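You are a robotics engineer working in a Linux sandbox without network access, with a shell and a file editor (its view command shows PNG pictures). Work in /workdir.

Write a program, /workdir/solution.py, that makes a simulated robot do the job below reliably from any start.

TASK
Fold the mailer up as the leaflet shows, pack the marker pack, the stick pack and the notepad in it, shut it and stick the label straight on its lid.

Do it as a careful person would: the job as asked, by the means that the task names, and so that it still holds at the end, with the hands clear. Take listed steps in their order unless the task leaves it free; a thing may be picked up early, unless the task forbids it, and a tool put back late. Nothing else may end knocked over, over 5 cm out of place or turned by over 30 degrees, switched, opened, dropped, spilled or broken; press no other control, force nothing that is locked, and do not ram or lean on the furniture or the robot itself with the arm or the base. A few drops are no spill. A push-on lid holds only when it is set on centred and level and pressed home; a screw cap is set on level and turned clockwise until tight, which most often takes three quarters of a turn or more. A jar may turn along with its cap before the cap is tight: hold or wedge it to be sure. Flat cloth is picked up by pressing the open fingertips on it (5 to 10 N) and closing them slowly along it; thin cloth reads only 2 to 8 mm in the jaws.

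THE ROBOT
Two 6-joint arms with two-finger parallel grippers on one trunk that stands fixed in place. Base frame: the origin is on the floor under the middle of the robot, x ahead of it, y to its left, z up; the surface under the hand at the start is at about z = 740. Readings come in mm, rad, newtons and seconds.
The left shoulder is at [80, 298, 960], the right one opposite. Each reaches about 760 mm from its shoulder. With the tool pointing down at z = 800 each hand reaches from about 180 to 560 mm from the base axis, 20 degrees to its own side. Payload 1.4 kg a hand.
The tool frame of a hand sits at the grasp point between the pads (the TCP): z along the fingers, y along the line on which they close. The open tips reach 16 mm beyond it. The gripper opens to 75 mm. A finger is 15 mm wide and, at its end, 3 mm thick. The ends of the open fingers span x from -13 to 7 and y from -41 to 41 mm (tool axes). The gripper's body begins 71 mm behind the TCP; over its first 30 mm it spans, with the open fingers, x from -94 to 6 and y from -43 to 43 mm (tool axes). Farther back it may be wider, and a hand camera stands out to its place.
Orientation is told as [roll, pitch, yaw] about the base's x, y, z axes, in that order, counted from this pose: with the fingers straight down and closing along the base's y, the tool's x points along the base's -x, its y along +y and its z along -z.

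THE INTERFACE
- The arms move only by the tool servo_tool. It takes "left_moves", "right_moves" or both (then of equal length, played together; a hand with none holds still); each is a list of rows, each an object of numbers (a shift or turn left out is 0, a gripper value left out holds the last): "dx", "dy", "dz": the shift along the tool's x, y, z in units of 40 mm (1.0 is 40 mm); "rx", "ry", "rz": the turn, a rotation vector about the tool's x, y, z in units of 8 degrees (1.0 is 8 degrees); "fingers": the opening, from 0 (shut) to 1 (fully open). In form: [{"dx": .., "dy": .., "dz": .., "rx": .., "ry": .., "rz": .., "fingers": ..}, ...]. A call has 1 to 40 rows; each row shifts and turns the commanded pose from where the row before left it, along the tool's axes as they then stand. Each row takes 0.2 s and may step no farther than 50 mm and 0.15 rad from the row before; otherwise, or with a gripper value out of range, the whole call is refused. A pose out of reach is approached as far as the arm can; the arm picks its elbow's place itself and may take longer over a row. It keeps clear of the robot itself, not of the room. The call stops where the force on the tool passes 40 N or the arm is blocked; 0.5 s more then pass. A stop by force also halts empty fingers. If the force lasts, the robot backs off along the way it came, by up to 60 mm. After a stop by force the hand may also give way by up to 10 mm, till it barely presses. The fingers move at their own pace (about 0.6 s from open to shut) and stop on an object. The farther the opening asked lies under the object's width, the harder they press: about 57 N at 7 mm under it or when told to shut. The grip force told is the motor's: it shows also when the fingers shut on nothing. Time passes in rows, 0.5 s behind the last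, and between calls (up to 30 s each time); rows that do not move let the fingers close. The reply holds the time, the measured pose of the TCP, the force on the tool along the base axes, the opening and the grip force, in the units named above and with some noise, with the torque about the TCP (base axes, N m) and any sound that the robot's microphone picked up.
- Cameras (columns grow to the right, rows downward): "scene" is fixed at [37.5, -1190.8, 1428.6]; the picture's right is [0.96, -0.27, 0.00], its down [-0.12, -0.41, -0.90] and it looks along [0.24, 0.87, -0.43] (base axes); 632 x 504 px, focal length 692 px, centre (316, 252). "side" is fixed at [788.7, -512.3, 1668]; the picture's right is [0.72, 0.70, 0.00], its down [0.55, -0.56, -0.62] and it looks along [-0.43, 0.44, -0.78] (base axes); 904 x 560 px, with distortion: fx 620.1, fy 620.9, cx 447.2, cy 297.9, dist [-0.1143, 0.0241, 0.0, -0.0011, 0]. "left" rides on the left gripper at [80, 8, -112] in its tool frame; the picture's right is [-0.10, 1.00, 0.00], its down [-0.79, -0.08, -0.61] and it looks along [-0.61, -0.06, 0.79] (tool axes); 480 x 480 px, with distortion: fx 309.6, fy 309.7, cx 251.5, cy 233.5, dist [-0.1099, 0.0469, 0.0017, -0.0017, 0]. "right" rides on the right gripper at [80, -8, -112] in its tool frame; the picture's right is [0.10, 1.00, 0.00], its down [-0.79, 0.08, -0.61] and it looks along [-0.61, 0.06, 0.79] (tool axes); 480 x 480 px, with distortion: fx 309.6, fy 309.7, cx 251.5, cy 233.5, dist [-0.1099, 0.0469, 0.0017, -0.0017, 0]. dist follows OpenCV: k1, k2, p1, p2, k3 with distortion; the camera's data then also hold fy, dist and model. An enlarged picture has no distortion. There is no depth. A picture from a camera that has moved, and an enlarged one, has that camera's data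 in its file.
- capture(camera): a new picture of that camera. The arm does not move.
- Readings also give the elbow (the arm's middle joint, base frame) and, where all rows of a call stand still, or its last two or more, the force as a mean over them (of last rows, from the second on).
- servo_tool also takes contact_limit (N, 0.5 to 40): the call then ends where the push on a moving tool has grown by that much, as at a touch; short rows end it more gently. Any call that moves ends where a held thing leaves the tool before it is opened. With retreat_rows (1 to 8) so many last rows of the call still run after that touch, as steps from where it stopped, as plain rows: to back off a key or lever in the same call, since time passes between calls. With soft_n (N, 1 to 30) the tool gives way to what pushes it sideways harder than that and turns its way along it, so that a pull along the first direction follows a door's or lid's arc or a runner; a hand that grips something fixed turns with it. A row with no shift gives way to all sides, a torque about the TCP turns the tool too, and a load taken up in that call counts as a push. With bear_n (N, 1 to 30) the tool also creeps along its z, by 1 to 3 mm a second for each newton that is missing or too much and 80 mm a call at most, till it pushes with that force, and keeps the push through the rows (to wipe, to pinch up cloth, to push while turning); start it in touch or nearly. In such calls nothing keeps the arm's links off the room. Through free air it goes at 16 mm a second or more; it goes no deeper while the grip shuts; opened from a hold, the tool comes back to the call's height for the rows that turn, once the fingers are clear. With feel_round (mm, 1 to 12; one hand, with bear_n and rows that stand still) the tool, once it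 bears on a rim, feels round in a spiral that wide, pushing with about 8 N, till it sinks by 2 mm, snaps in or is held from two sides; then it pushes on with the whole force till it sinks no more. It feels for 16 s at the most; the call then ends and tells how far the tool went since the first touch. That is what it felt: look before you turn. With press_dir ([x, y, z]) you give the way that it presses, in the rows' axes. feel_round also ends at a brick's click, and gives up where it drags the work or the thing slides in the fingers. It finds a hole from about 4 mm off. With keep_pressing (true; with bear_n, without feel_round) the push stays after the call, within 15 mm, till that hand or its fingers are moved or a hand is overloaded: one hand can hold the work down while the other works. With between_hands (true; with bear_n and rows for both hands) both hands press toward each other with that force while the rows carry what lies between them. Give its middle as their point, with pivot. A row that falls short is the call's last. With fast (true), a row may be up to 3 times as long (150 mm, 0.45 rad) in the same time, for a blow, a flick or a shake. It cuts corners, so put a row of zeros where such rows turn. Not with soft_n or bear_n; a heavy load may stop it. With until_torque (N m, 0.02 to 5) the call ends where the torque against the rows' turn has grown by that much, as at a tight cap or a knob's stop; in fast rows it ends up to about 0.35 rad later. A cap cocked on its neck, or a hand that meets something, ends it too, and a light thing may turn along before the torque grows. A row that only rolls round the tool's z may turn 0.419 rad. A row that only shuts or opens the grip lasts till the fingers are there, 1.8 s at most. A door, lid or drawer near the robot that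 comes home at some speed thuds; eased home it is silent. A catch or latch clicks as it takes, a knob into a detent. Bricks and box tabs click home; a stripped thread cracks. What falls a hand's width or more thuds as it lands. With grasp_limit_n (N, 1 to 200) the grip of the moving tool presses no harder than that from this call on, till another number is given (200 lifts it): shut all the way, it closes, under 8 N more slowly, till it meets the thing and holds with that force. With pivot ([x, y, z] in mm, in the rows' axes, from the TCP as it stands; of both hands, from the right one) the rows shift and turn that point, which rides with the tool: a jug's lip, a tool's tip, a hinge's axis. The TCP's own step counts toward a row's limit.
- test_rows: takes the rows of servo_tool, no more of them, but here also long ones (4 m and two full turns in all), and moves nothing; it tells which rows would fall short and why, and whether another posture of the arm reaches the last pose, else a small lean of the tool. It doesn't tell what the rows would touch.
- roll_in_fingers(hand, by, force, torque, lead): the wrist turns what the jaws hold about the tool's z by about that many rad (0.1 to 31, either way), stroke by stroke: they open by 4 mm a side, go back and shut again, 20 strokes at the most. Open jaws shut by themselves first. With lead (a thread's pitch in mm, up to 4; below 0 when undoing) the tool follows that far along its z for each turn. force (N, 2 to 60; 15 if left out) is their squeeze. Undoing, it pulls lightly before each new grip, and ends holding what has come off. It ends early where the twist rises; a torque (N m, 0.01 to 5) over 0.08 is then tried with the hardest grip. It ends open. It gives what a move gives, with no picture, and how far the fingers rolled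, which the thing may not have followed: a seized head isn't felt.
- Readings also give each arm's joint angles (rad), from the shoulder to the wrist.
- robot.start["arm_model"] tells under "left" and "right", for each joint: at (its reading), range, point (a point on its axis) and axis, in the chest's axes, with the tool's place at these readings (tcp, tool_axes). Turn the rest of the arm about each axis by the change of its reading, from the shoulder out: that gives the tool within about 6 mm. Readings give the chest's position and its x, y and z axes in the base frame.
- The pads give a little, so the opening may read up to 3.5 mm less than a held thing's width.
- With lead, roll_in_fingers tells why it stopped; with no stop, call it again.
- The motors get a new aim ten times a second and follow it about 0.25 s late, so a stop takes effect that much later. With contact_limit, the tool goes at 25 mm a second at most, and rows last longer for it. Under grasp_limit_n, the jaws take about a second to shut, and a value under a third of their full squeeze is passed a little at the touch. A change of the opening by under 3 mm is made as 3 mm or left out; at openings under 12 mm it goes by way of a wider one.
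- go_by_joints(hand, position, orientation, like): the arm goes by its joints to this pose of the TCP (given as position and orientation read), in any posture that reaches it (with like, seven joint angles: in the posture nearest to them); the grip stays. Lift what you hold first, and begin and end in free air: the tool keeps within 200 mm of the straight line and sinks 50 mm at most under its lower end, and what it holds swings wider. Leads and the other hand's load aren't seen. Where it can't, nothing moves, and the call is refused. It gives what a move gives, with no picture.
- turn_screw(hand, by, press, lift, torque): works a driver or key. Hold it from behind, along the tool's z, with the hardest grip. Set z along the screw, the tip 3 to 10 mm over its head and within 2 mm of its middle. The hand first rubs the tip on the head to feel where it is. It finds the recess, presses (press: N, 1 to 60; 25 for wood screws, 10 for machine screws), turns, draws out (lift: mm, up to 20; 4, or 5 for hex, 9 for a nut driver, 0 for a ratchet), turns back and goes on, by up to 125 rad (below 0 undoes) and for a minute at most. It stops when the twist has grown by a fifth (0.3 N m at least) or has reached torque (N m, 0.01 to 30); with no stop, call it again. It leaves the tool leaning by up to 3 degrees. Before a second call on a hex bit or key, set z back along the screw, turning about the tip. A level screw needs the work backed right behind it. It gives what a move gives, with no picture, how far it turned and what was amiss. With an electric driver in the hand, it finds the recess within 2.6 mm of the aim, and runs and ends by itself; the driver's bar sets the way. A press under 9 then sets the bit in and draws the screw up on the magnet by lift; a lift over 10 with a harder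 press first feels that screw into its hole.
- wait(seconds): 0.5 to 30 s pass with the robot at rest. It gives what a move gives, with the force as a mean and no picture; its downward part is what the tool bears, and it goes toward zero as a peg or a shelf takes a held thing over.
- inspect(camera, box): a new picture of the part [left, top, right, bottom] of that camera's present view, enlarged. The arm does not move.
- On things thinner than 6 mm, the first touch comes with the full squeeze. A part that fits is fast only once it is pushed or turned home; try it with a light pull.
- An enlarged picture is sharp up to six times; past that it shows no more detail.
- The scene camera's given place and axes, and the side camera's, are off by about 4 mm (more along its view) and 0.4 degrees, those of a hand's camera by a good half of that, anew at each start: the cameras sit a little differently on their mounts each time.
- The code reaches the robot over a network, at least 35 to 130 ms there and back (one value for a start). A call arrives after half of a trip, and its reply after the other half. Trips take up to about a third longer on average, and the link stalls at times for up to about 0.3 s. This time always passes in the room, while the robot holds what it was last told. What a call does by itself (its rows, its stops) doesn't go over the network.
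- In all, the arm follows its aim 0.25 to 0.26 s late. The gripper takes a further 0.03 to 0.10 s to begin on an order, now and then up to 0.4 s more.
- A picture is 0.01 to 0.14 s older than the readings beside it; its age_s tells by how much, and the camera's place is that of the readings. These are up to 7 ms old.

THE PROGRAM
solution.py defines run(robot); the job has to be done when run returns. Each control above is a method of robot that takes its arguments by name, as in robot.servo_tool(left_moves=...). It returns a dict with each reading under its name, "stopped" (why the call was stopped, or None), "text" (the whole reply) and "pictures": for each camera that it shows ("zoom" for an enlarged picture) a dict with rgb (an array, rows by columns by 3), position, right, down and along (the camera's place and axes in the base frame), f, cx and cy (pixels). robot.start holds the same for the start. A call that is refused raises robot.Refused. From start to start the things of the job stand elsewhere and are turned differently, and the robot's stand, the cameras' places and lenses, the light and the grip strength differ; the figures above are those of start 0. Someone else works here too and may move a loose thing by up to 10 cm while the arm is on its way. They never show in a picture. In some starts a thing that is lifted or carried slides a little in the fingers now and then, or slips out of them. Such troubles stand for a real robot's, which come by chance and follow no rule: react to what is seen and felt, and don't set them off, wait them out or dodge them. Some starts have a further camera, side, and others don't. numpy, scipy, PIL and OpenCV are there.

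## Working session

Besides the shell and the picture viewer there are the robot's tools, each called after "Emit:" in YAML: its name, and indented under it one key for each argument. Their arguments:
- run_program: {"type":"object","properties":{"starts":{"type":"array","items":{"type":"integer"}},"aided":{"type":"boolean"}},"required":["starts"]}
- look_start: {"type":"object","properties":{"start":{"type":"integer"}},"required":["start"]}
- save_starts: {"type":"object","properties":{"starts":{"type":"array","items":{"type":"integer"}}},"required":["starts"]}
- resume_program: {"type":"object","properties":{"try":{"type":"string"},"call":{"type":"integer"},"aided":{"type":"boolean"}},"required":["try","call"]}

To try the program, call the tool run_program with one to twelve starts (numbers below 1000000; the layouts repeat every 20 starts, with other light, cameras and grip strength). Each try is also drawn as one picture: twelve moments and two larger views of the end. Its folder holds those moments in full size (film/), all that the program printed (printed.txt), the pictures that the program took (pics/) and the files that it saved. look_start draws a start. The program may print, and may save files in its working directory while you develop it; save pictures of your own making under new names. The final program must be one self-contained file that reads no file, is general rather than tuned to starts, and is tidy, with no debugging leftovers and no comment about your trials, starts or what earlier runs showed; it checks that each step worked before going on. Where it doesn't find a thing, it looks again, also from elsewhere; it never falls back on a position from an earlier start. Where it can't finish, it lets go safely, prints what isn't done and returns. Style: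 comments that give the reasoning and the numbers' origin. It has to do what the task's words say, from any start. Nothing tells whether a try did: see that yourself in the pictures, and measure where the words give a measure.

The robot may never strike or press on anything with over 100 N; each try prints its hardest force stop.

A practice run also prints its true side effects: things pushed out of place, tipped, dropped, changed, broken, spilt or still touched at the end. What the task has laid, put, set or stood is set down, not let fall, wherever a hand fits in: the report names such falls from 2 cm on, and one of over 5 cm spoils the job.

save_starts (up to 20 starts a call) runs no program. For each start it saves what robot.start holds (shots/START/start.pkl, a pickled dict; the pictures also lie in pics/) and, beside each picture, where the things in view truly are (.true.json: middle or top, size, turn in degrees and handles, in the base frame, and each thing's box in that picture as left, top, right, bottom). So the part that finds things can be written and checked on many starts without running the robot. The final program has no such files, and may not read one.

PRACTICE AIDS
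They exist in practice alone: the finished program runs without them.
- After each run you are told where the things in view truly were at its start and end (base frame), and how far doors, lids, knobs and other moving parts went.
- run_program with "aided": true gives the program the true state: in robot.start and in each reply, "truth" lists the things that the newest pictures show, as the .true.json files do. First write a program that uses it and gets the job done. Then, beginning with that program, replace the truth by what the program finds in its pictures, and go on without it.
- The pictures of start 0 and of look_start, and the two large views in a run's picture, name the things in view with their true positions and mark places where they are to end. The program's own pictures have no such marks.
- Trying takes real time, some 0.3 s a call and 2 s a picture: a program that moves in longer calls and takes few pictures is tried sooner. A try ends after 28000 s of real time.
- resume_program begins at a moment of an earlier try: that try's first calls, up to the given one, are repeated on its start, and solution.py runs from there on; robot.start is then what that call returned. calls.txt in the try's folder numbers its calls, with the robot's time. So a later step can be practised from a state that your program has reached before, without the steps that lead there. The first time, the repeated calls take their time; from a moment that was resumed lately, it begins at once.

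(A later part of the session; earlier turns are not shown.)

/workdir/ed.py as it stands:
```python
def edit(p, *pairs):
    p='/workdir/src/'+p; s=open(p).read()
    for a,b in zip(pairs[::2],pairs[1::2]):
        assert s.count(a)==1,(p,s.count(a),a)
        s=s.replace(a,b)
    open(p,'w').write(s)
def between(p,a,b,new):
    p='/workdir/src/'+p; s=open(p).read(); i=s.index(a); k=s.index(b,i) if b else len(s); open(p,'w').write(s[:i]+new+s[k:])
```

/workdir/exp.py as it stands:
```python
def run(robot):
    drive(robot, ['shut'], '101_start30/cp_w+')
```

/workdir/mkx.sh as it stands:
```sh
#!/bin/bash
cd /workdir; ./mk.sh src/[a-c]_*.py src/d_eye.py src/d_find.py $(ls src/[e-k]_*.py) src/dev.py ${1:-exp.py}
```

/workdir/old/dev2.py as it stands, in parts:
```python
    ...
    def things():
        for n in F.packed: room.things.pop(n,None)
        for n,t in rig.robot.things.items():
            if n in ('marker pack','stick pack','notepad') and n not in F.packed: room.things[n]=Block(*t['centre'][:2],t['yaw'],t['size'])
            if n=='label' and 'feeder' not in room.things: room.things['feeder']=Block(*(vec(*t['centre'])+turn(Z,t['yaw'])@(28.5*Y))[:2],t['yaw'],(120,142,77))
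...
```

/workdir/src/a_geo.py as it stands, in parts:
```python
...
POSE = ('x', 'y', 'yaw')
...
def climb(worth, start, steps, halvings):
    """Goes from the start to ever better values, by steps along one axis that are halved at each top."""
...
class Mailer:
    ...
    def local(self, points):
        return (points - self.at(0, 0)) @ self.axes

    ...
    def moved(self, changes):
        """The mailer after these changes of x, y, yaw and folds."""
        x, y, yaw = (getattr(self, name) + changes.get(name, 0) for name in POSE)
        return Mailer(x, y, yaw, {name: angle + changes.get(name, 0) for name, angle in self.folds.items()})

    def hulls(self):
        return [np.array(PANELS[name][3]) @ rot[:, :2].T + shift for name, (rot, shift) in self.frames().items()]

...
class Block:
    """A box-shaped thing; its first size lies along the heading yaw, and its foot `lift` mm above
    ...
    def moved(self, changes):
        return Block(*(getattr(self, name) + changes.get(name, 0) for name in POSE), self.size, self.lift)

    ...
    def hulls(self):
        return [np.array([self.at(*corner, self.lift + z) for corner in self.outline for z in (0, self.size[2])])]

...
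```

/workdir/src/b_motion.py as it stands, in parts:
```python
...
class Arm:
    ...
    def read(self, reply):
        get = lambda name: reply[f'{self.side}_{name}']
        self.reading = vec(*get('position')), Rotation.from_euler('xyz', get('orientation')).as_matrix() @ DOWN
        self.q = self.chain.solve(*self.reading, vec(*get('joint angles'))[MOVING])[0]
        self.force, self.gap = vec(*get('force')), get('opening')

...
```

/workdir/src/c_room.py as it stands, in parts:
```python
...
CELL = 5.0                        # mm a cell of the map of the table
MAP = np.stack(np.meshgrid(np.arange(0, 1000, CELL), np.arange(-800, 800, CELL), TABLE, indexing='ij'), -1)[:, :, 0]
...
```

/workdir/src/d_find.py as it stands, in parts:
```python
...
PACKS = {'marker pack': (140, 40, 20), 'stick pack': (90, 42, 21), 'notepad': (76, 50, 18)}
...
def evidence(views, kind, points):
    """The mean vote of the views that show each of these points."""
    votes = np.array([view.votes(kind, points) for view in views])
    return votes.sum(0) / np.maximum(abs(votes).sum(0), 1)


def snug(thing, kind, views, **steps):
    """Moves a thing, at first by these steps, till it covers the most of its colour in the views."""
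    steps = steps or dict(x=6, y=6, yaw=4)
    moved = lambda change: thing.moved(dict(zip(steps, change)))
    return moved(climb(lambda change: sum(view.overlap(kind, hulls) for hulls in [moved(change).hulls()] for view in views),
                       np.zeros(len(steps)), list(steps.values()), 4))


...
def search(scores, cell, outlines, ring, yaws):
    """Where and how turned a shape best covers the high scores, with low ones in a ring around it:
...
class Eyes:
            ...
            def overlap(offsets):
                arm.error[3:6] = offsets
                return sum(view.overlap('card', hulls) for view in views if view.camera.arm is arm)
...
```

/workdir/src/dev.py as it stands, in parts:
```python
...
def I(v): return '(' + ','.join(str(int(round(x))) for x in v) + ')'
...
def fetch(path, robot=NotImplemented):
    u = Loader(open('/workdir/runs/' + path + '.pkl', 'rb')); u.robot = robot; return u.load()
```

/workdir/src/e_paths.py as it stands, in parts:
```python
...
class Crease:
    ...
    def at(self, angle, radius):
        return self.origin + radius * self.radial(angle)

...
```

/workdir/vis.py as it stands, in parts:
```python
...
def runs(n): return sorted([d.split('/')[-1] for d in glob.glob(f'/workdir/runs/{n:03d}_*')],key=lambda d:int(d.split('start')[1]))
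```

```bash
cd /workdir && export OMP_NUM_THREADS=1 OPENBLAS_NUM_THREADS=1 && sed -i "s#'src/#'#" e1.py && python3 e1.py; cat > q2.py <<'E'
exec(open('vis.py').read())
import sys
for run in runs(101):
    rec=fetch(run+'/rec'); out=[]
    for v in rec:
        name={'marker':'marker pack','stick':'stick pack','notepad':'notepad'}.get(v.tag)
        if not name or not v.camera.arm or name not in v.things: continue
        t=v.things[name]
        if t['centre'][2]>752: continue
        near=np.linalg.norm(MAP[...,:2]-t['centre'][:2],axis=-1)<120
        scores = ndimage.grey_closing(evidence([v], name, MAP + (PACKS[name][2] / 2) * Z), 4)
        ag, cell, yaw = search(np.where(near, scores, np.minimum(scores, 0)), CELL, [Block(0, 0, 0, PACKS[name]).outline], 22, range(0, 180, 6))
        if ag<.45: continue
        b0=Block(*MAP[cell][:2], yaw, PACKS[name]); new=snug(b0,name,[v])
        mv=lambda c: b0.moved(dict(zip(POSE,c)))
        old=mv(climb(lambda c: v.overlap(name,mv(c).hulls()),np.zeros(3),[6,6,4],4))
        tb=Block(*t['centre'][:2],t['yaw'],PACKS[name])
        out.append(f"{name[0]}{I(tb.local(old.at(0,0))[:2])}{I(tb.local(new.at(0,0))[:2])}")
    print(run[4:],' '.join(out))
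E
python3 q2.py
```

```text
start21 m(7,4)(6,5) s(-2,-1)(0,1) n(-8,2)(-8,2)
start22 m(-4,0)(-4,0) s(-7,1)(-6,2) n(5,0)(4,0) n(1,-4)(1,-4) n(4,-2)(2,-2)
start23 m(7,0)(1,9) m(29,-19)(22,-17) m(9,-2)(3,9) m(33,-12)(22,-12) m(8,-3)(3,5) m(14,-5)(14,-5) s(5,5)(3,5) n(2,-4)(2,-4) n(9,-5)(6,-5)
start24 
start26 m(0,1)(0,3) s(-2,5)(-1,2) n(5,0)(4,0)
start29 m(-17,-2)(-8,-2) s(-4,6)(-2,4) n(-2,-1)(-1,-1)
start30 m(-2,-2)(-2,-2) s(2,-1)(3,1) n(2,3)(2,3)
start32 
start34 m(0,14)(0,9) m(0,7)(-11,9) m(1,9)(-2,9) m(2,12)(-2,11) m(-1,11)(-1,11) s(-6,0)(-3,3) n(-8,1)(-5,1)
start36 
start37 
start38 m(2,2)(3,0) s(-5,0)(-4,-1) s(-4,1)(-5,2) n(-3,2)(-2,2)
```

```bash
cd /workdir && export OMP_NUM_THREADS=1 OPENBLAS_NUM_THREADS=1 && (timeout 550 python3 k8.py lay 101_start24 > k24.txt 2>&1 & timeout 550 python3 k8.py lay 101_start32 101_start36 > k32.txt 2>&1; wait); cut -c1-200 k24.txt | tail -20; cut -c1-200 k32.txt | tail -40
```

```text
101_start24
carry notepad
  .#119 touch left -1.7
  .#135 touch left -2.7
lay 44 calls 15 s (350,135,-97)
{'feed': '(411,-214,258)', 'mark': '(325,535,38)', 'stic': '(455,468,121)', 'note': '(230,430,150)'} room -inf
carry marker pack
  .#165 touch left -2.4
  .#182 touch left None
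marker pack 29 calls 2 s (350,135,-97)
carry stick pack
  .#195 touch left -2.4
  .#212 touch left None
stick pack 30 calls 2 s (350,135,-97)
carry notepad
  .#222 touch left -1.8
  .#239 touch left None
notepad 27 calls 1 s (350,135,-97)
carry stick pack
lay 27 calls 26 s (380,90,270)
{'feed': '(378,-273,297)', 'mark': '(471,455,98)', 'stic': '(201,309,82)', 'note': '(277,428,78)'} room -15.0
carry marker pack
  .#147 touch left -1.7
  .#164 touch left None
marker pack 29 calls 1 s (380,90,270)
carry stick pack
  .#175 touch left 18.5
nudged stick pack (281,318,740)
  .#187 touch left -2.6
  .#204 touch left None
stick pack 40 calls 3 s (380,90,270)
carry notepad
  .#215 touch left -2.9
  .#232 touch left None
notepad 28 calls 1 s (380,90,270)
101_start36
carry stick pack
  .#120 touch left -2.0
  .#137 touch left -1.7
carry notepad
lay 38 calls 3 s (400,60,-90)
{'feed': '(449,-364,278)', 'mark': '(628,433,79)', 'note': '(678,265,147)', 'stic': '(390,410,150)'} room 10.894126592679779
carry marker pack
  .#159 touch left 17.1
nudged marker pack (583,412,740)
  .#170 touch left -1.6
  .#188 touch left None
marker pack 42 calls 4 s (400,60,-90)
carry stick pack
  .#200 touch left -2.6
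  .#217 touch left None
stick pack 29 calls 1 s (400,60,-90)
carry notepad
  .#229 touch left 18.1
nudged notepad (630,276,740)
  .#240 touch left -2.9
  .#258 touch left None
notepad 41 calls 3 s (400,60,-90)
```

```bash
cd /workdir && cat src/i_lid.py && grep -n "def shut_paths" -A62 src/e_paths.py
```

```text
# ------------------------------------------------------------ shutting the lid

class Closer(Mover):
    best_place = vec(410, 15, -90)

    def clamp(self, worker, plans, box):
        """The idle hand presses the tray on the table by its front wall, where that leaves the most room
        for one of the worker's plans. Tells whether it holds."""
        side, found = OTHER[worker], []
        for plan in plans:
            own = self.room.clearance(worker, plan, [box])
            (hold,), room = self.room.best(side, [[grip] for grip in wall_grips(self.box, side)], other=self.rig.arms[worker].sweep(plan), enough=7)
            found.append((min(own, room, 7), hold.but(gap=-10)))
        aim = max(found, key=lambda pair: pair[0])[1]
        if self.pinch(side, aim, 26, 40):
            self.holding[side] = self.bear(side, aim, 12, 3)
        else:
            self.withdraw(side, 26)
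        self.look({'lid': self.box.folds['lid']})
        return side in self.holding

    def beside_holder(self, side, plans, box, count=None):
        """The plan whose first aims have the most room."""
        other = self.rig.arms[OTHER[side]].sweep([self.holding[OTHER[side]]])
        return max(plans, key=lambda plan: (self.rig.arms[side].reaches(plan), min(self.room.clearance(side, plan[:count], [box], other), 15)))

    def wing(self, sign):
        rig, side, name = self.rig, HAND[sign], named('wing', sign)
        paths = lambda box: wing_twist(box, sign) + wing_squeeze(box, sign)[:-1]

        def attempt(failed):
            self.make_room(lambda box: {side: paths(box)})
            if not self.clamp(side, [paths(self.box)], self.box.without(name)):
                return
            if self.box.folds[name] < 40:
                path = wing_twist(self.box, sign)
                if self.pinch(side, path[0], 36, 30):
                    rig.go(side, *path[1:], step=20)
                    rig.wait(4)
                    rig.go(side, *path[-2:-5:-1], step=20)
                self.withdraw(side)
                self.look({name: 58, 'lid': self.box.folds['lid']})
            if self.box.folds[name] >= 40:
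                path = wing_squeeze(self.box, sign, max(15 - 3 * failed, 10))
                self.reach(side, path[0])
                for aim in path[1:]:
                    rig.go(side, aim, step=12)
                rig.wait(SETTING)
                rig.go(side, *[aim.but(push=0 * Z) for aim in path[-2:-5:-1] + [path[-4].but(-70 * path[0].rot[:, 2])]], step=20)
                self.room.box = self.box.but({name: 92})
            self.withdraw(OTHER[side], 26)
            self.look({own: self.box.folds[own] for own in (name, 'lid')})

        self.achieve('fold a wing of the lid in', lambda: self.box.folds[name] > 81, attempt)


class Shutter(Closer):
    """Works farther out and turned toward the right shoulder, as that hand has to lie nearly level
    between the mailer and the chest."""

    best_place = vec(435, 20, -76)
    side = 'right'

    def fold_flap(self):
        rig, side = self.rig, self.side
        path = self.beside_holder(side, flap_paths(self.box), self.box)
        if self.pinch(side, path[1], 46, 40):
            rig.go(side, *path[2:7], step=12, degrees=5)
            rig.wait(2)
            rig.go(side, *path[7:10], step=12)
            rig.wait(4)
            rig.go(side, path[10], step=12)
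        self.withdraw(side, 46, 45)
        self.look({'flap': 65, 'lid': 2})

    def shut(self):
        """A flap that lands on the front wall keeps the hand 18 mm too high. The lid is then let up
        again, and brought down with the flap turned in further."""
        rig, side = self.rig, self.side
        paths = [self.beside_holder(side, shut_paths(self.box, more), self.box.without('flap', 'lid'), 4) for more in (0, 5, 10)]
        self.reach(side, paths[0][0])
        for aim in paths[0][1:4]:
            rig.go(side, aim, step=12)
        self.withdraw(OTHER[side], 26, 70)
        rig.go(side, paths[0][4], step=12)
        for path in paths:
            for aim in path[5:10]:
                rig.go(side, aim, step=12)
            if rig.arms[side].here(-1).at[2] < path[9].at[2] + 10:
                break
            rig.go(side, *path[8:5:-1], step=12)
        else:
            self.withdraw(side, 70, 70)
            return self.look({'lid': 25, 'flap': 65})
        for aim in path[10:]:
            rig.go(side, aim, step=8)
        self.bear(side, path[-1], 15, 4)
        rig.wait(SETTING)
        rig.go(side, path[-1].but(10 * Z, push=0 * Z), path[-1].but(90 * Z, push=0 * Z), step=15)
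        self.room.box = self.box.but({'flap': 90})
        self.look({'lid': 90})

    def tuck_in(self, later):
        """later(box) gives aims that must have room at the shut mailer."""
        def paths(box):
            upright = box.but({'lid': 0, 'flap': 0})
            return {self.side: flap_paths(upright)[0] + shut_paths(upright)[0] + later(box)}

        def attempt(failed):
            if self.box.folds['lid'] > 45:
                raise Unfinished('the flap has ended outside the tray')
            if self.box.folds['lid'] < 15:
                self.make_room(paths)
            if self.clamp(self.side, (flap_paths if self.box.folds['flap'] < 45 else shut_paths)(self.box), self.box.without('flap', 'lid')):
                if self.box.folds['flap'] < 45:
                    self.fold_flap()
                if self.box.folds['flap'] >= 45:
                    self.shut()
                else:
                    self.withdraw(OTHER[self.side], 26)

        self.achieve('shut the lid', lambda: self.box.folds['lid'] > 85, attempt, 3)
        self.room.box = self.box.but(dict.fromkeys(list(PANELS)[1:], 90))
163:def shut_paths(box, more=0):
164-    """The right jaws straddle the ridge between lid and flap: the far fingertip pushes the lid down
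165-    while the near one keeps the flap turned in past the 103 degrees at which it clears the
166-    front wall, by so many `more`. The flap's spring would squeeze the tray out of the jaws, so the far
167-    tip moves toward the hinge early on, where it bears harder. Once the flap is in, the near finger
168-    swings out and the far one goes on alone."""
169-    (across, ahead, _), plans = box.axes.T, []
170-    for slant, x in ((42, 20), (30, 20)):
171-        def axes(lean):
172-            return turn(across, lean) @ tool_axes(-ahead, leaning(-across, slant))
173-
174-        def aim(lid, lean, gap):
175-            crease, flap = Crease(box.but({'lid': lid}), 'flap', x), np.interp(lid, (22, 42), (112, 116 + more))
176-            near = crease.at(flap, (gap * cos(lid - lean) - CARD) / sin(flap)) + CARD / 2 * crease.radial(flap - 90)
177-            return Aim(near, axes(lean), gap, 1, -2.5 * sin(lid) * Z).seen_from(-1)
178-
179-        ridge, ahead_by = Crease(box, 'flap', x), max(box.folds['lid'] - 2, 0)
180-        path = [Aim(ridge.at(0, rise) - 6 * ridge.up, axes(lean + ahead_by), 46, -1, -push * Z)
181-                for rise, lean, push in ((45, 16, 0), (15, 12, 1), (-3, 8, 2))]
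182-        for lid, lean, gap in ((17, 5, 46), (22, -2, 50), (29, -7, 57), (42, 7, 57), (54, 20, 57), (64, 29, 57)):
183-            late = max(0, min(ahead_by + 17, 54) - lid)     # a lid that hangs forward is taken where it is
184-            path.append(aim(lid + late, lean + late, gap))
185-        path += [Aim(box.at(x, y, z), axes(lean), opening, -1, -5 * Z - 1.5 * ahead)
186-                 for y, z, lean, opening in ((-4, 94, 20, 57), (-7, 85, 8, 75), (-10, 68, 5, 75))]
187-        plans.append(path)
188-    return plans
```

```bash
cd /workdir && sed -i 's/(112, 116 + more)/(111, 114 + more)/' src/e_paths.py && printf 'def run(robot):\n    drive(robot, STEPS)\n' > exp.py && ./mkx.sh && python3 -c "import ast;ast.parse(open('solution.py').read())" && df -h /workdir | tail -1 && du -sh runs
```

```text
built
/dev/vda        252G  9.7G   72G  12% /
7.9G	runs
```

Emit:
run_program:
  starts: [104,110,112,116,117,100,105,107,108,111,115,119]
  aided: true

```text
start 104: the program ran to its end; ended at 1874 s after 1123 calls; force stops 0; side effects: none; picture: runs/105_start104/film.png
truly, at the start (base frame, mm): mailer middle [413.0, 218.0, 741.0], turned -141.0 degrees; marker pack middle [323.0, 533.0, 750.0], turned -141.0 degrees; mailer inside top [415.0, 215.0, 743.0], turned -141.0 degrees; stick pack middle [453.0, 467.0, 750.0], turned -58.0 degrees; notepad middle [234.0, 398.0, 749.0], turned -104.0 degrees; label middle [385.0, -205.0, 815.0], turned -102.0 degrees; mailer right inner wall middle [252.0, 87.0, 741.0], turned to 0.0 degrees (shut 90.0, open 0.0); mailer right wall top middle [280.0, 109.0, 741.0], turned to 0.0 degrees (shut 90.0, open 0.0); mailer right outer wall middle [307.0, 132.0, 741.0], turned to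 0.0 degrees (shut 90.0, open 0.0); mailer right back ear middle [373.0, 63.0, 741.0], turned to 0.0 degrees (shut 90.0, open 0.0); mailer front wall middle [352.0, 292.0, 741.0], turned to 0.0 degrees (shut 90.0, open 0.0); mailer left front ear middle [452.0, 373.0, 741.0], turned to -0.0 degrees (shut 90.0, open 0.0); mailer right front ear middle [253.0, 210.0, 741.0], turned to -0.0 degrees (shut 90.0, open 0.0); mailer right lid wing middle [445.0, -5.0, 741.0], turned to 0.0 degrees (shut 90.0, open 0.0); mailer back wall middle [474.0, 143.0, 741.0], turned to -0.0 degrees (shut 90.0, open 0.0); mailer left outer wall middle [518.0, 304.0, 741.0], turned to 0.0 degrees (shut 90.0, open 0.0)
truly, at the end (base frame, mm): mailer middle [426.0, 33.0, 741.0], turned -89.0 degrees; marker pack middle [462.0, 35.0, 753.0], turned -90.0 degrees; mailer inside top [430.0, 33.0, 743.0], turned -89.0 degrees; stick pack middle [408.0, 32.0, 753.0], turned 90.0 degrees; notepad middle [427.0, 34.0, 773.0], turned -88.0 degrees; label middle [432.0, 15.0, 806.0], turned -91.0 degrees; label feeder middle [425.0, -214.0, 777.0], turned -102.0 degrees; mailer left wall top middle [425.0, 133.0, 807.0], turned to 88.1 degrees (shut 90.0, open 0.0); mailer left front ear middle [389.0, 132.0, 773.0], turned to 89.6 degrees (shut 90.0, open 0.0); mailer left outer wall middle [425.0, 136.0, 774.0], turned to 89.6 degrees (shut 90.0, open 0.0); mailer left inner wall middle [425.0, 129.0, 775.0], turned to 91.2 degrees (shut 90.0, open 0.0); mailer left lid wing middle [426.0, 123.0, 780.0], turned to 94.2 degrees (shut 90.0, open 0.0); mailer left back ear middle [460.0, 133.0, 772.0], turned to 89.6 degrees (shut 90.0, open 0.0); mailer right wall top middle [427.0, -68.0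, 806.0], turned to 92.6 degrees (shut 90.0, open 0.0); mailer right front ear middle [392.0, -68.0, 773.0], turned to 89.6 degrees (shut 90.0, open 0.0); mailer right outer wall middle [427.0, -71.0, 774.0], turned to 89.6 degrees (shut 90.0, open 0.0)
truly, parts that move: mailer right inner wall turns from 90 (shut) to 0 (open) degrees: 0 at the start, 0 to 133.3 on the way, 86.8 at the end; mailer right wall top turns from 90 (shut) to 0 (open) degrees: 0 at the start, -0.1 to 93.8 on the way, 92.6 at the end; mailer right outer wall turns from 90 (shut) to 0 (open) degrees: 0 at the start, 0 to 90.5 on the way, 89.6 at the end; mailer right back ear turns from 90 (shut) to 0 (open) degrees: 0 at the start, 0 to 156.4 on the way, 89.6 at the end; mailer front wall turns from 90 (shut) to 0 (open) degrees: 0 at the start, 0 to 152.7 on the way, 89.4 at the end; mailer left front ear turns from 90 (shut) to 0 (open) degrees: -0 at the start, -50.7 to 157.8 on the way, 89.6 at the end; mailer right front ear turns from 90 (shut) to 0 (open) degrees: -0 at the start, -50.7 to 158.7 on the way, 89.6 at the end; mailer right lid wing turns from 90 (shut) to 0 (open) degrees: 0 at the start, -0.1 to 160.2 on the way, 95.1 at the end

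start 110: the program ran to its end; ended at 1839 s after 1051 calls; force stops 1, the hardest at 40 N; side effects: none; picture: runs/105_start110/film.png
truly, at the start (base frame, mm): mailer middle [316.0, 62.0, 741.0], turned -89.0 degrees; marker pack middle [381.0, 367.0, 750.0], turned 177.0 degrees; mailer inside top [320.0, 62.0, 743.0], turned -89.0 degrees; stick pack middle [303.0, 461.0, 750.0], turned 122.0 degrees; notepad middle [573.0, 277.0, 749.0], turned -10.0 degrees; label middle [529.0, -198.0, 815.0], turned -88.0 degrees; mailer right front ear middle [224.0, -69.0, 741.0], turned to -0.0 degrees (shut 90.0, open 0.0); mailer right outer wall middle [319.0, -74.0, 741.0], turned to 0.0 degrees (shut 90.0, open 0.0); mailer front wall middle [220.0, 59.0, 741.0], turned to 0.0 degrees (shut 90.0, open 0.0); mailer left inner wall middle [311.0, 269.0, 741.0], turned to 0.0 degrees (shut 90.0, open 0.0); mailer right wall top middle [320.0, -110.0, 741.0], turned to 0.0 degrees (shut 90.0, open 0.0); mailer left wall top middle [312.0, 234.0, 741.0], turned to 0.0 degrees (shut 90.0, open 0.0); mailer right inner wall middle [321.0, -145.0, 741.0], turned to 0.0 degrees (shut 90.0, open 0.0); mailer right back ear middle [414.0, -65.0, 741.0], turned to 0.0 degrees (shut 90.0, open 0.0); mailer back wall middle [413.0, 64.0, 741.0], turned to -0.0 degrees (shut 90.0, open 0.0); mailer left outer wall middle [313.0, 198.0, 741.0], turned to 0.0 degrees (shut 90.0, open 0.0)
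truly, at the end (base frame, mm): mailer middle [410.0, 11.0, 741.0], turned -79.0 degrees; marker pack middle [444.0, 16.0, 753.0], turned 99.0 degrees; mailer inside top [414.0, 11.0, 743.0], turned -79.0 degrees; stick pack middle [391.0, 11.0, 753.0], turned 101.0 degrees; notepad middle [410.0, 12.0, 773.0], turned -81.0 degrees; label middle [415.0, -8.0, 806.0], turned -80.0 degrees; mailer left wall top middle [392.0, 109.0, 807.0], turned to 88.3 degrees (shut 90.0, open 0.0); mailer left front ear middle [357.0, 102.0, 773.0], turned to 89.6 degrees (shut 90.0, open 0.0); mailer left outer wall middle [391.0, 112.0, 774.0], turned to 89.6 degrees (shut 90.0, open 0.0); mailer left inner wall middle [393.0, 105.0, 775.0], turned to 91.1 degrees (shut 90.0, open 0.0); mailer left lid wing middle [394.0, 100.0, 780.0], turned to 93.6 degrees (shut 90.0, open 0.0); mailer left back ear middle [426.0, 115.0, 772.0], turned to 89.6 degrees (shut 90.0, open 0.0); mailer right front ear middle [394.0, -94.0, 773.0], turned to 89.6 degrees (shut 90.0, open 0.0); mailer right wall top middle [429.0, -88.0, 806.0], turned to 92.5 degrees (shut 90.0, open 0.0); mailer right outer wall middle [429.0, -91.0, 774.0], turned to 89.6 degrees (shut 90.0, open 0.0); mailer right lid wing middle [427.0, -80.0, 780.0], turned to 89.1 degrees (shut 90.0, open 0.0)
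truly, parts that move: mailer right front ear turns from 90 (shut) to 0 (open) degrees: -0 at the start, -47.7 to 158.7 on the way, 89.6 at the end; mailer right outer wall turns from 90 (shut) to 0 (open) degrees: 0 at the start, 0 to 90.5 on the way, 89.6 at the end; mailer front wall turns from 90 (shut) to 0 (open) degrees: 0 at the start, 0 to 151.8 on the way, 89.3 at the end; mailer left inner wall turns from 90 (shut) to 0 (open) degrees: 0 at the start, 0 to 130.3 on the way, 91.1 at the end; mailer right wall top turns from 90 (shut) to 0 (open) degrees: 0 at the start, -0.3 to 93.9 on the way, 92.5 at the end; mailer left wall top turns from 90 (shut) to 0 (open) degrees: 0 at the start, 0 to 89.2 on the way, 88.3 at the end; mailer right inner wall turns from 90 (shut) to 0 (open) degrees: 0 at the start, 0 to 129.8 on the way, 86.9 at the end; mailer right back ear turns from 90 (shut) to 0 (open) degrees: 0 at the start, 0 to 157 on the way, 89.6 at the end

start 112: the program ran to its end; ended at 1921 s after 1080 calls; force stops 0; side effects: none; picture: runs/105_start112/film.png
truly, at the start (base frame, mm): mailer middle [433.0, 134.0, 741.0], turned 136.0 degrees; marker pack middle [467.0, 450.0, 750.0], turned -79.0 degrees; mailer inside top [430.0, 131.0, 743.0], turned 136.0 degrees; stick pack middle [200.0, 309.0, 750.0], turned -99.0 degrees; notepad middle [276.0, 427.0, 749.0], turned -102.0 degrees; label middle [352.0, -286.0, 815.0], turned -63.0 degrees; label feeder middle [388.0, -268.0, 777.0], turned -63.0 degrees; mailer right front ear middle [407.0, 292.0, 741.0], turned to -0.0 degrees (shut 90.0, open 0.0); mailer right inner wall middle [284.0, 278.0, 741.0], turned to 0.0 degrees (shut 90.0, open 0.0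); mailer right wall top middle [310.0, 254.0, 741.0], turned to 0.0 degrees (shut 90.0, open 0.0); mailer right outer wall middle [335.0, 229.0, 741.0], turned to 0.0 degrees (shut 90.0, open 0.0); mailer right back ear middle [274.0, 155.0, 741.0], turned to 0.0 degrees (shut 90.0, open 0.0); mailer front wall middle [500.0, 203.0, 741.0], turned to 0.0 degrees (shut 90.0, open 0.0); mailer left lid wing middle [382.0, -85.0, 741.0], turned to 0.0 degrees (shut 90.0, open 0.0); mailer tuck flap middle [236.0, -69.0, 741.0], turned to -0.0 degrees (shut 90.0, open 0.0); mailer lid middle [300.0, -3.0, 741.0], turned to 0.0 degrees (shut 90.0, open 0.0)
truly, at the end (base frame, mm): mailer middle [442.0, 15.0, 741.0], turned -77.0 degrees; marker pack middle [474.0, 16.0, 753.0], turned -77.0 degrees; mailer inside top [446.0, 16.0, 743.0], turned -77.0 degrees; stick pack middle [422.0, 13.0, 753.0], turned 103.0 degrees; notepad middle [445.0, 18.0, 773.0], turned 103.0 degrees; label middle [449.0, -5.0, 806.0], turned -77.0 degrees; label feeder middle [388.0, -268.0, 777.0], turned -63.0 degrees; mailer left wall top middle [419.0, 113.0, 806.0], turned to 92.8 degrees (shut 90.0, open 0.0); mailer left front ear middle [384.0, 105.0, 773.0], turned to 89.6 degrees (shut 90.0, open 0.0); mailer left outer wall middle [418.0, 116.0, 774.0], turned to 89.6 degrees (shut 90.0, open 0.0); mailer left inner wall middle [420.0, 109.0, 774.0], turned to 86.6 degrees (shut 90.0, open 0.0); mailer left lid wing middle [422.0, 103.0, 780.0], turned to 95.5 degrees (shut 90.0, open 0.0); mailer left back ear middle [453.0, 121.0, 772.0], turned to 89.6 degrees (shut 90.0, open 0.0); mailer right front ear middle [430.0, -90.0, 773.0], turned to 89.6 degrees (shut 90.0, open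 0.0); mailer right wall top middle [464.0, -82.0, 807.0], turned to 87.9 degrees (shut 90.0, open 0.0); mailer right outer wall middle [465.0, -86.0, 774.0], turned to 89.6 degrees (shut 90.0, open 0.0)
truly, parts that move: mailer right front ear turns from 90 (shut) to 0 (open) degrees: -0 at the start, -44.6 to 159.2 on the way, 89.6 at the end; mailer right inner wall turns from 90 (shut) to 0 (open) degrees: 0 at the start, 0 to 133.1 on the way, 91.4 at the end; mailer right wall top turns from 90 (shut) to 0 (open) degrees: 0 at the start, -0.1 to 89.4 on the way, 87.9 at the end; mailer right outer wall turns from 90 (shut) to 0 (open) degrees: 0 at the start, 0 to 90.5 on the way, 89.6 at the end; mailer right back ear turns from 90 (shut) to 0 (open) degrees: 0 at the start, 0 to 155.7 on the way, 89.6 at the end; mailer front wall turns from 90 (shut) to 0 (open) degrees: 0 at the start, 0 to 151 on the way, 89.4 at the end; mailer left lid wing turns from 90 (shut) to 0 (open) degrees: 0 at the start, 0 to 162 on the way, 95.5 at the end; mailer tuck flap turns from 90 (shut) to 0 (open) degrees: -0 at the start, -0 to 116.7 on the way, 88.1 at the end

start 116: the program ran to its end; ended at 1662 s after 970 calls; force stops 2, the hardest at 42 N; side effects: marker pack was let fall 5 cm into its place; picture: runs/105_start116/film.png
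truly, at the start (base frame, mm): mailer middle [456.0, 111.0, 741.0], turned -111.0 degrees; marker pack middle [626.0, 427.0, 750.0], turned 85.0 degrees; mailer inside top [460.0, 109.0, 743.0], turned -111.0 degrees; stick pack middle [388.0, 360.0, 750.0], turned 128.0 degrees; notepad middle [677.0, 264.0, 749.0], turned 146.0 degrees; label middle [419.0, -369.0, 815.0], turned -82.0 degrees; mailer right front ear middle [322.0, 24.0, 741.0], turned to -0.0 degrees (shut 90.0, open 0.0); mailer right wall top middle [395.0, -50.0, 741.0], turned to 0.0 degrees (shut 90.0, open 0.0); mailer right inner wall middle [383.0, -83.0, 741.0], turned to 0.0 degrees (shut 90.0, open 0.0); mailer right outer wall middle [408.0, -16.0, 741.0], turned to 0.0 degrees (shut 90.0, open 0.0); mailer front wall middle [366.0, 145.0, 741.0], turned to 0.0 degrees (shut 90.0, open 0.0); mailer left front ear middle [413.0, 265.0, 741.0], turned to -0.0 degrees (shut 90.0, open 0.0); mailer right back ear middle [500.0, -43.0, 741.0], turned to 0.0 degrees (shut 90.0, open 0.0); mailer left outer wall middle [505.0, 238.0, 741.0], turned to 0.0 degrees (shut 90.0, open 0.0); mailer left wall top middle [518.0, 271.0, 741.0], turned to 0.0 degrees (shut 90.0, open 0.0); mailer left inner wall middle [530.0, 304.0, 741.0], turned to 0.0 degrees (shut 90.0, open 0.0)
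truly, at the end (base frame, mm): mailer middle [434.0, 22.0, 741.0], turned -77.0 degrees; marker pack middle [474.0, 30.0, 753.0], turned -77.0 degrees; mailer inside top [438.0, 23.0, 743.0], turned -77.0 degrees; stick pack middle [408.0, 32.0, 753.0], turned 103.0 degrees; notepad middle [436.0, 26.0, 773.0], turned 101.0 degrees; label middle [435.0, 1.0, 806.0], turned -76.0 degrees; label feeder middle [459.0, -363.0, 777.0], turned -82.0 degrees; mailer left wall top middle [412.0, 120.0, 807.0], turned to 86.6 degrees (shut 90.0, open 0.0); mailer left front ear middle [378.0, 112.0, 773.0], turned to 89.6 degrees (shut 90.0, open 0.0); mailer left outer wall middle [412.0, 123.0, 774.0], turned to 89.6 degrees (shut 90.0, open 0.0); mailer left inner wall middle [413.0, 116.0, 775.0], turned to 92.7 degrees (shut 90.0, open 0.0); mailer left lid wing middle [415.0, 109.0, 780.0], turned to 95.3 degrees (shut 90.0, open 0.0); mailer left back ear middle [446.0, 127.0, 772.0], turned to 89.6 degrees (shut 90.0, open 0.0); mailer right front ear middle [421.0, -84.0, 773.0], turned to 89.6 degrees (shut 90.0, open 0.0); mailer right wall top middle [456.0, -76.0, 807.0], turned to 86.5 degrees (shut 90.0, open 0.0); mailer right outer wall middle [457.0, -79.0, 774.0], turned to 89.6 degrees (shut 90.0, open 0.0)
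truly, parts that move: mailer right front ear turns from 90 (shut) to 0 (open) degrees: -0 at the start, -53.6 to 158 on the way, 89.6 at the end; mailer right wall top turns from 90 (shut) to 0 (open) degrees: 0 at the start, 0 to 88.2 on the way, 86.5 at the end; mailer right inner wall turns from 90 (shut) to 0 (open) degrees: 0 at the start, 0 to 133.3 on the way, 92.8 at the end; mailer right outer wall turns from 90 (shut) to 0 (open) degrees: 0 at the start, 0 to 90.5 on the way, 89.6 at the end; mailer front wall turns from 90 (shut) to 0 (open) degrees: 0 at the start, -0.2 to 153.5 on the way, 89.4 at the end; mailer left front ear turns from 90 (shut) to 0 (open) degrees: -0 at the start, -53.6 to 155.8 on the way, 89.6 at the end; mailer right back ear turns from 90 (shut) to 0 (open) degrees: 0 at the start, 0 to 156.9 on the way, 89.6 at the end; mailer left outer wall turns from 90 (shut) to 0 (open) degrees: 0 at the start, 0 to 90.5 on the way, 89.6 at the end

start 117: the program ran to its end; ended at 1994 s after 1100 calls; force stops 0; side effects: none; picture: runs/105_start117/film.png
truly, at the start (base frame, mm): mailer middle [371.0, 85.0, 741.0], turned -163.0 degrees; marker pack middle [402.0, 383.0, 750.0], turned 83.0 degrees; mailer inside top [372.0, 81.0, 743.0], turned -163.0 degrees; stick pack middle [519.0, 501.0, 750.0], turned -72.0 degrees; notepad middle [234.0, 285.0, 749.0], turned 57.0 degrees; label middle [289.0, -285.0, 815.0], turned -99.0 degrees; mailer right back ear middle [276.0, -44.0, 741.0], turned to 0.0 degrees (shut 90.0, open 0.0); mailer right outer wall middle [241.0, 45.0, 741.0], turned to -0.0 degrees (shut 90.0, open 0.0); mailer right wall top middle [207.0, 35.0, 741.0], turned to -0.0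 degrees (shut 90.0, open 0.0); mailer right inner wall middle [173.0, 24.0, 741.0], turned to -0.0 degrees (shut 90.0, open 0.0); mailer right lid wing middle [316.0, -133.0, 741.0], turned to 0.0 degrees (shut 90.0, open 0.0); mailer back wall middle [399.0, -7.0, 741.0], turned to -0.0 degrees (shut 90.0, open 0.0); mailer lid middle [427.0, -98.0, 741.0], turned to 0.0 degrees (shut 90.0, open 0.0); mailer right front ear middle [220.0, 139.0, 741.0], turned to -0.0 degrees (shut 90.0, open 0.0); mailer front wall middle [343.0, 177.0, 741.0], turned to 0.0 degrees (shut 90.0, open 0.0); mailer left front ear middle [466.0, 214.0, 741.0], turned to -0.0 degrees (shut 90.0, open 0.0)
truly, at the end (base frame, mm): mailer middle [427.0, 19.0, 741.0], turned -77.0 degrees; marker pack middle [461.0, 26.0, 753.0], turned -78.0 degrees; mailer inside top [431.0, 20.0, 743.0], turned -77.0 degrees; stick pack middle [411.0, 14.0, 753.0], turned 103.0 degrees; notepad middle [429.0, 18.0, 773.0], turned -77.0 degrees; label middle [434.0, 3.0, 806.0], turned -79.0 degrees; label feeder middle [329.0, -292.0, 777.0], turned -99.0 degrees; mailer left wall top middle [404.0, 116.0, 806.0], turned to 93.2 degrees (shut 90.0, open 0.0); mailer left front ear middle [370.0, 108.0, 773.0], turned to 89.6 degrees (shut 90.0, open 0.0); mailer left outer wall middle [404.0, 120.0, 774.0], turned to 89.6 degrees (shut 90.0, open 0.0); mailer left inner wall middle [405.0, 113.0, 774.0], turned to 86.2 degrees (shut 90.0, open 0.0); mailer left lid wing middle [407.0, 106.0, 780.0], turned to 95.0 degrees (shut 90.0, open 0.0); mailer left back ear middle [438.0, 124.0, 772.0], turned to 89.6 degrees (shut 90.0, open 0.0); mailer right front ear middle [415.0, -87.0, 773.0], turned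 to 89.6 degrees (shut 90.0, open 0.0); mailer right wall top middle [450.0, -79.0, 806.0], turned to 91.5 degrees (shut 90.0, open 0.0); mailer right outer wall middle [450.0, -82.0, 774.0], turned to 89.6 degrees (shut 90.0, open 0.0)
truly, parts that move: mailer right back ear turns from 90 (shut) to 0 (open) degrees: 0 at the start, 0 to 159.4 on the way, 89.6 at the end; mailer right outer wall turns from 90 (shut) to 0 (open) degrees: -0 at the start, -0 to 90.5 on the way, 89.6 at the end; mailer right wall top turns from 90 (shut) to 0 (open) degrees: -0 at the start, -0.5 to 92.9 on the way, 91.5 at the end; mailer right inner wall turns from 90 (shut) to 0 (open) degrees: -0 at the start, -0 to 129.8 on the way, 87.9 at the end; mailer right lid wing turns from 90 (shut) to 0 (open) degrees: 0 at the start, 0 to 162.4 on the way, 95.4 at the end; mailer back wall turns from 90 (shut) to 0 (open) degrees: -0 at the start, -0.1 to 91.2 on the way, 91.1 at the end; mailer lid turns from 90 (shut) to 0 (open) degrees: 0 at the start, -27.2 to 91.2 on the way, 91 at the end; mailer right front ear turns from 90 (shut) to 0 (open) degrees: -0 at the start, -40.7 to 155.9 on the way, 89.6 at the end

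start 100: the program ran to its end; ended at 1656 s after 1016 calls; force stops 0; side effects: none; picture: runs/105_start100/film.png
truly, at the start (base frame, mm): mailer middle [355.0, 52.0, 741.0], turned -175.0 degrees; marker pack middle [563.0, 260.0, 750.0], turned -115.0 degrees; mailer inside top [355.0, 48.0, 743.0], turned -175.0 degrees; stick pack middle [463.0, 258.0, 750.0], turned 108.0 degrees; notepad middle [357.0, 299.0, 749.0], turned -25.0 degrees; label middle [359.0, -420.0, 815.0], turned -77.0 degrees; mailer right back ear middle [234.0, -54.0, 741.0], turned to 0.0 degrees (shut 90.0, open 0.0); mailer right lid wing middle [255.0, -150.0, 741.0], turned to 0.0 degrees (shut 90.0, open 0.0); mailer back wall middle [363.0, -44.0, 741.0], turned to -0.0 degrees (shut 90.0, open 0.0); mailer right outer wall middle [219.0, 41.0, 741.0], turned to -0.0 degrees (shut 90.0, open 0.0); mailer right wall top middle [183.0, 37.0, 741.0], turned to -0.0 degrees (shut 90.0, open 0.0); mailer lid middle [371.0, -139.0, 741.0], turned to 0.0 degrees (shut 90.0, open 0.0); mailer right inner wall middle [148.0, 35.0, 741.0], turned to -0.0 degrees (shut 90.0, open 0.0); mailer front wall middle [346.0, 148.0, 741.0], turned to 0.0 degrees (shut 90.0, open 0.0); mailer right front ear middle [218.0, 136.0, 741.0], turned to -0.0 degrees (shut 90.0, open 0.0); mailer tuck flap middle [378.0, -230.0, 741.0], turned to -0.0 degrees (shut 90.0, open 0.0)
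truly, at the end (base frame, mm): mailer middle [423.0, 14.0, 741.0], turned -80.0 degrees; marker pack middle [461.0, 19.0, 753.0], turned -81.0 degrees; mailer inside top [427.0, 15.0, 743.0], turned -80.0 degrees; stick pack middle [405.0, 9.0, 753.0], turned -81.0 degrees; notepad middle [427.0, 17.0, 773.0], turned -81.0 degrees; label middle [428.0, -9.0, 806.0], turned -82.0 degrees; label feeder middle [398.0, -411.0, 777.0], turned -77.0 degrees; mailer left wall top middle [406.0, 113.0, 807.0], turned to 87.1 degrees (shut 90.0, open 0.0); mailer left front ear middle [371.0, 107.0, 773.0], turned to 89.6 degrees (shut 90.0, open 0.0); mailer left outer wall middle [406.0, 116.0, 774.0], turned to 89.6 degrees (shut 90.0, open 0.0); mailer left inner wall middle [407.0, 109.0, 775.0], turned to 92.2 degrees (shut 90.0, open 0.0); mailer left lid wing middle [408.0, 103.0, 780.0], turned to 95.0 degrees (shut 90.0, open 0.0); mailer left back ear middle [441.0, 118.0, 772.0], turned to 89.6 degrees (shut 90.0, open 0.0); mailer right front ear middle [405.0, -91.0, 773.0], turned to 89.6 degrees (shut 90.0, open 0.0); mailer right wall top middle [440.0, -85.0, 807.0], turned to 88.3 degrees (shut 90.0, open 0.0); mailer right outer wall middle [440.0, -88.0, 774.0], turned to 89.6 degrees (shut 90.0, open 0.0)
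truly, parts that move: mailer right back ear turns from 90 (shut) to 0 (open) degrees: 0 at the start, 0 to 157.7 on the way, 89.6 at the end; mailer right lid wing turns from 90 (shut) to 0 (open) degrees: 0 at the start, 0 to 158.8 on the way, 92.4 at the end; mailer back wall turns from 90 (shut) to 0 (open) degrees: -0 at the start, -0 to 91.1 on the way, 91 at the end; mailer right outer wall turns from 90 (shut) to 0 (open) degrees: -0 at the start, -0 to 90.6 on the way, 89.6 at the end; mailer right wall top turns from 90 (shut) to 0 (open) degrees: -0 at the start, -0.1 to 89.6 on the way, 88.3 at the end; mailer lid turns from 90 (shut) to 0 (open) degrees: 0 at the start, -26.8 to 91.1 on the way, 91.1 at the end; mailer right inner wall turns from 90 (shut) to 0 (open) degrees: -0 at the start, -0 to 130.3 on the way, 91.1 at the end; mailer front wall turns from 90 (shut) to 0 (open) degrees: 0 at the start, 0 to 153 on the way, 89.4 at the end

start 105: the program ran to its end; ended at 1779 s after 1050 calls; force stops 0; side effects: none; picture: runs/105_start105/film.png
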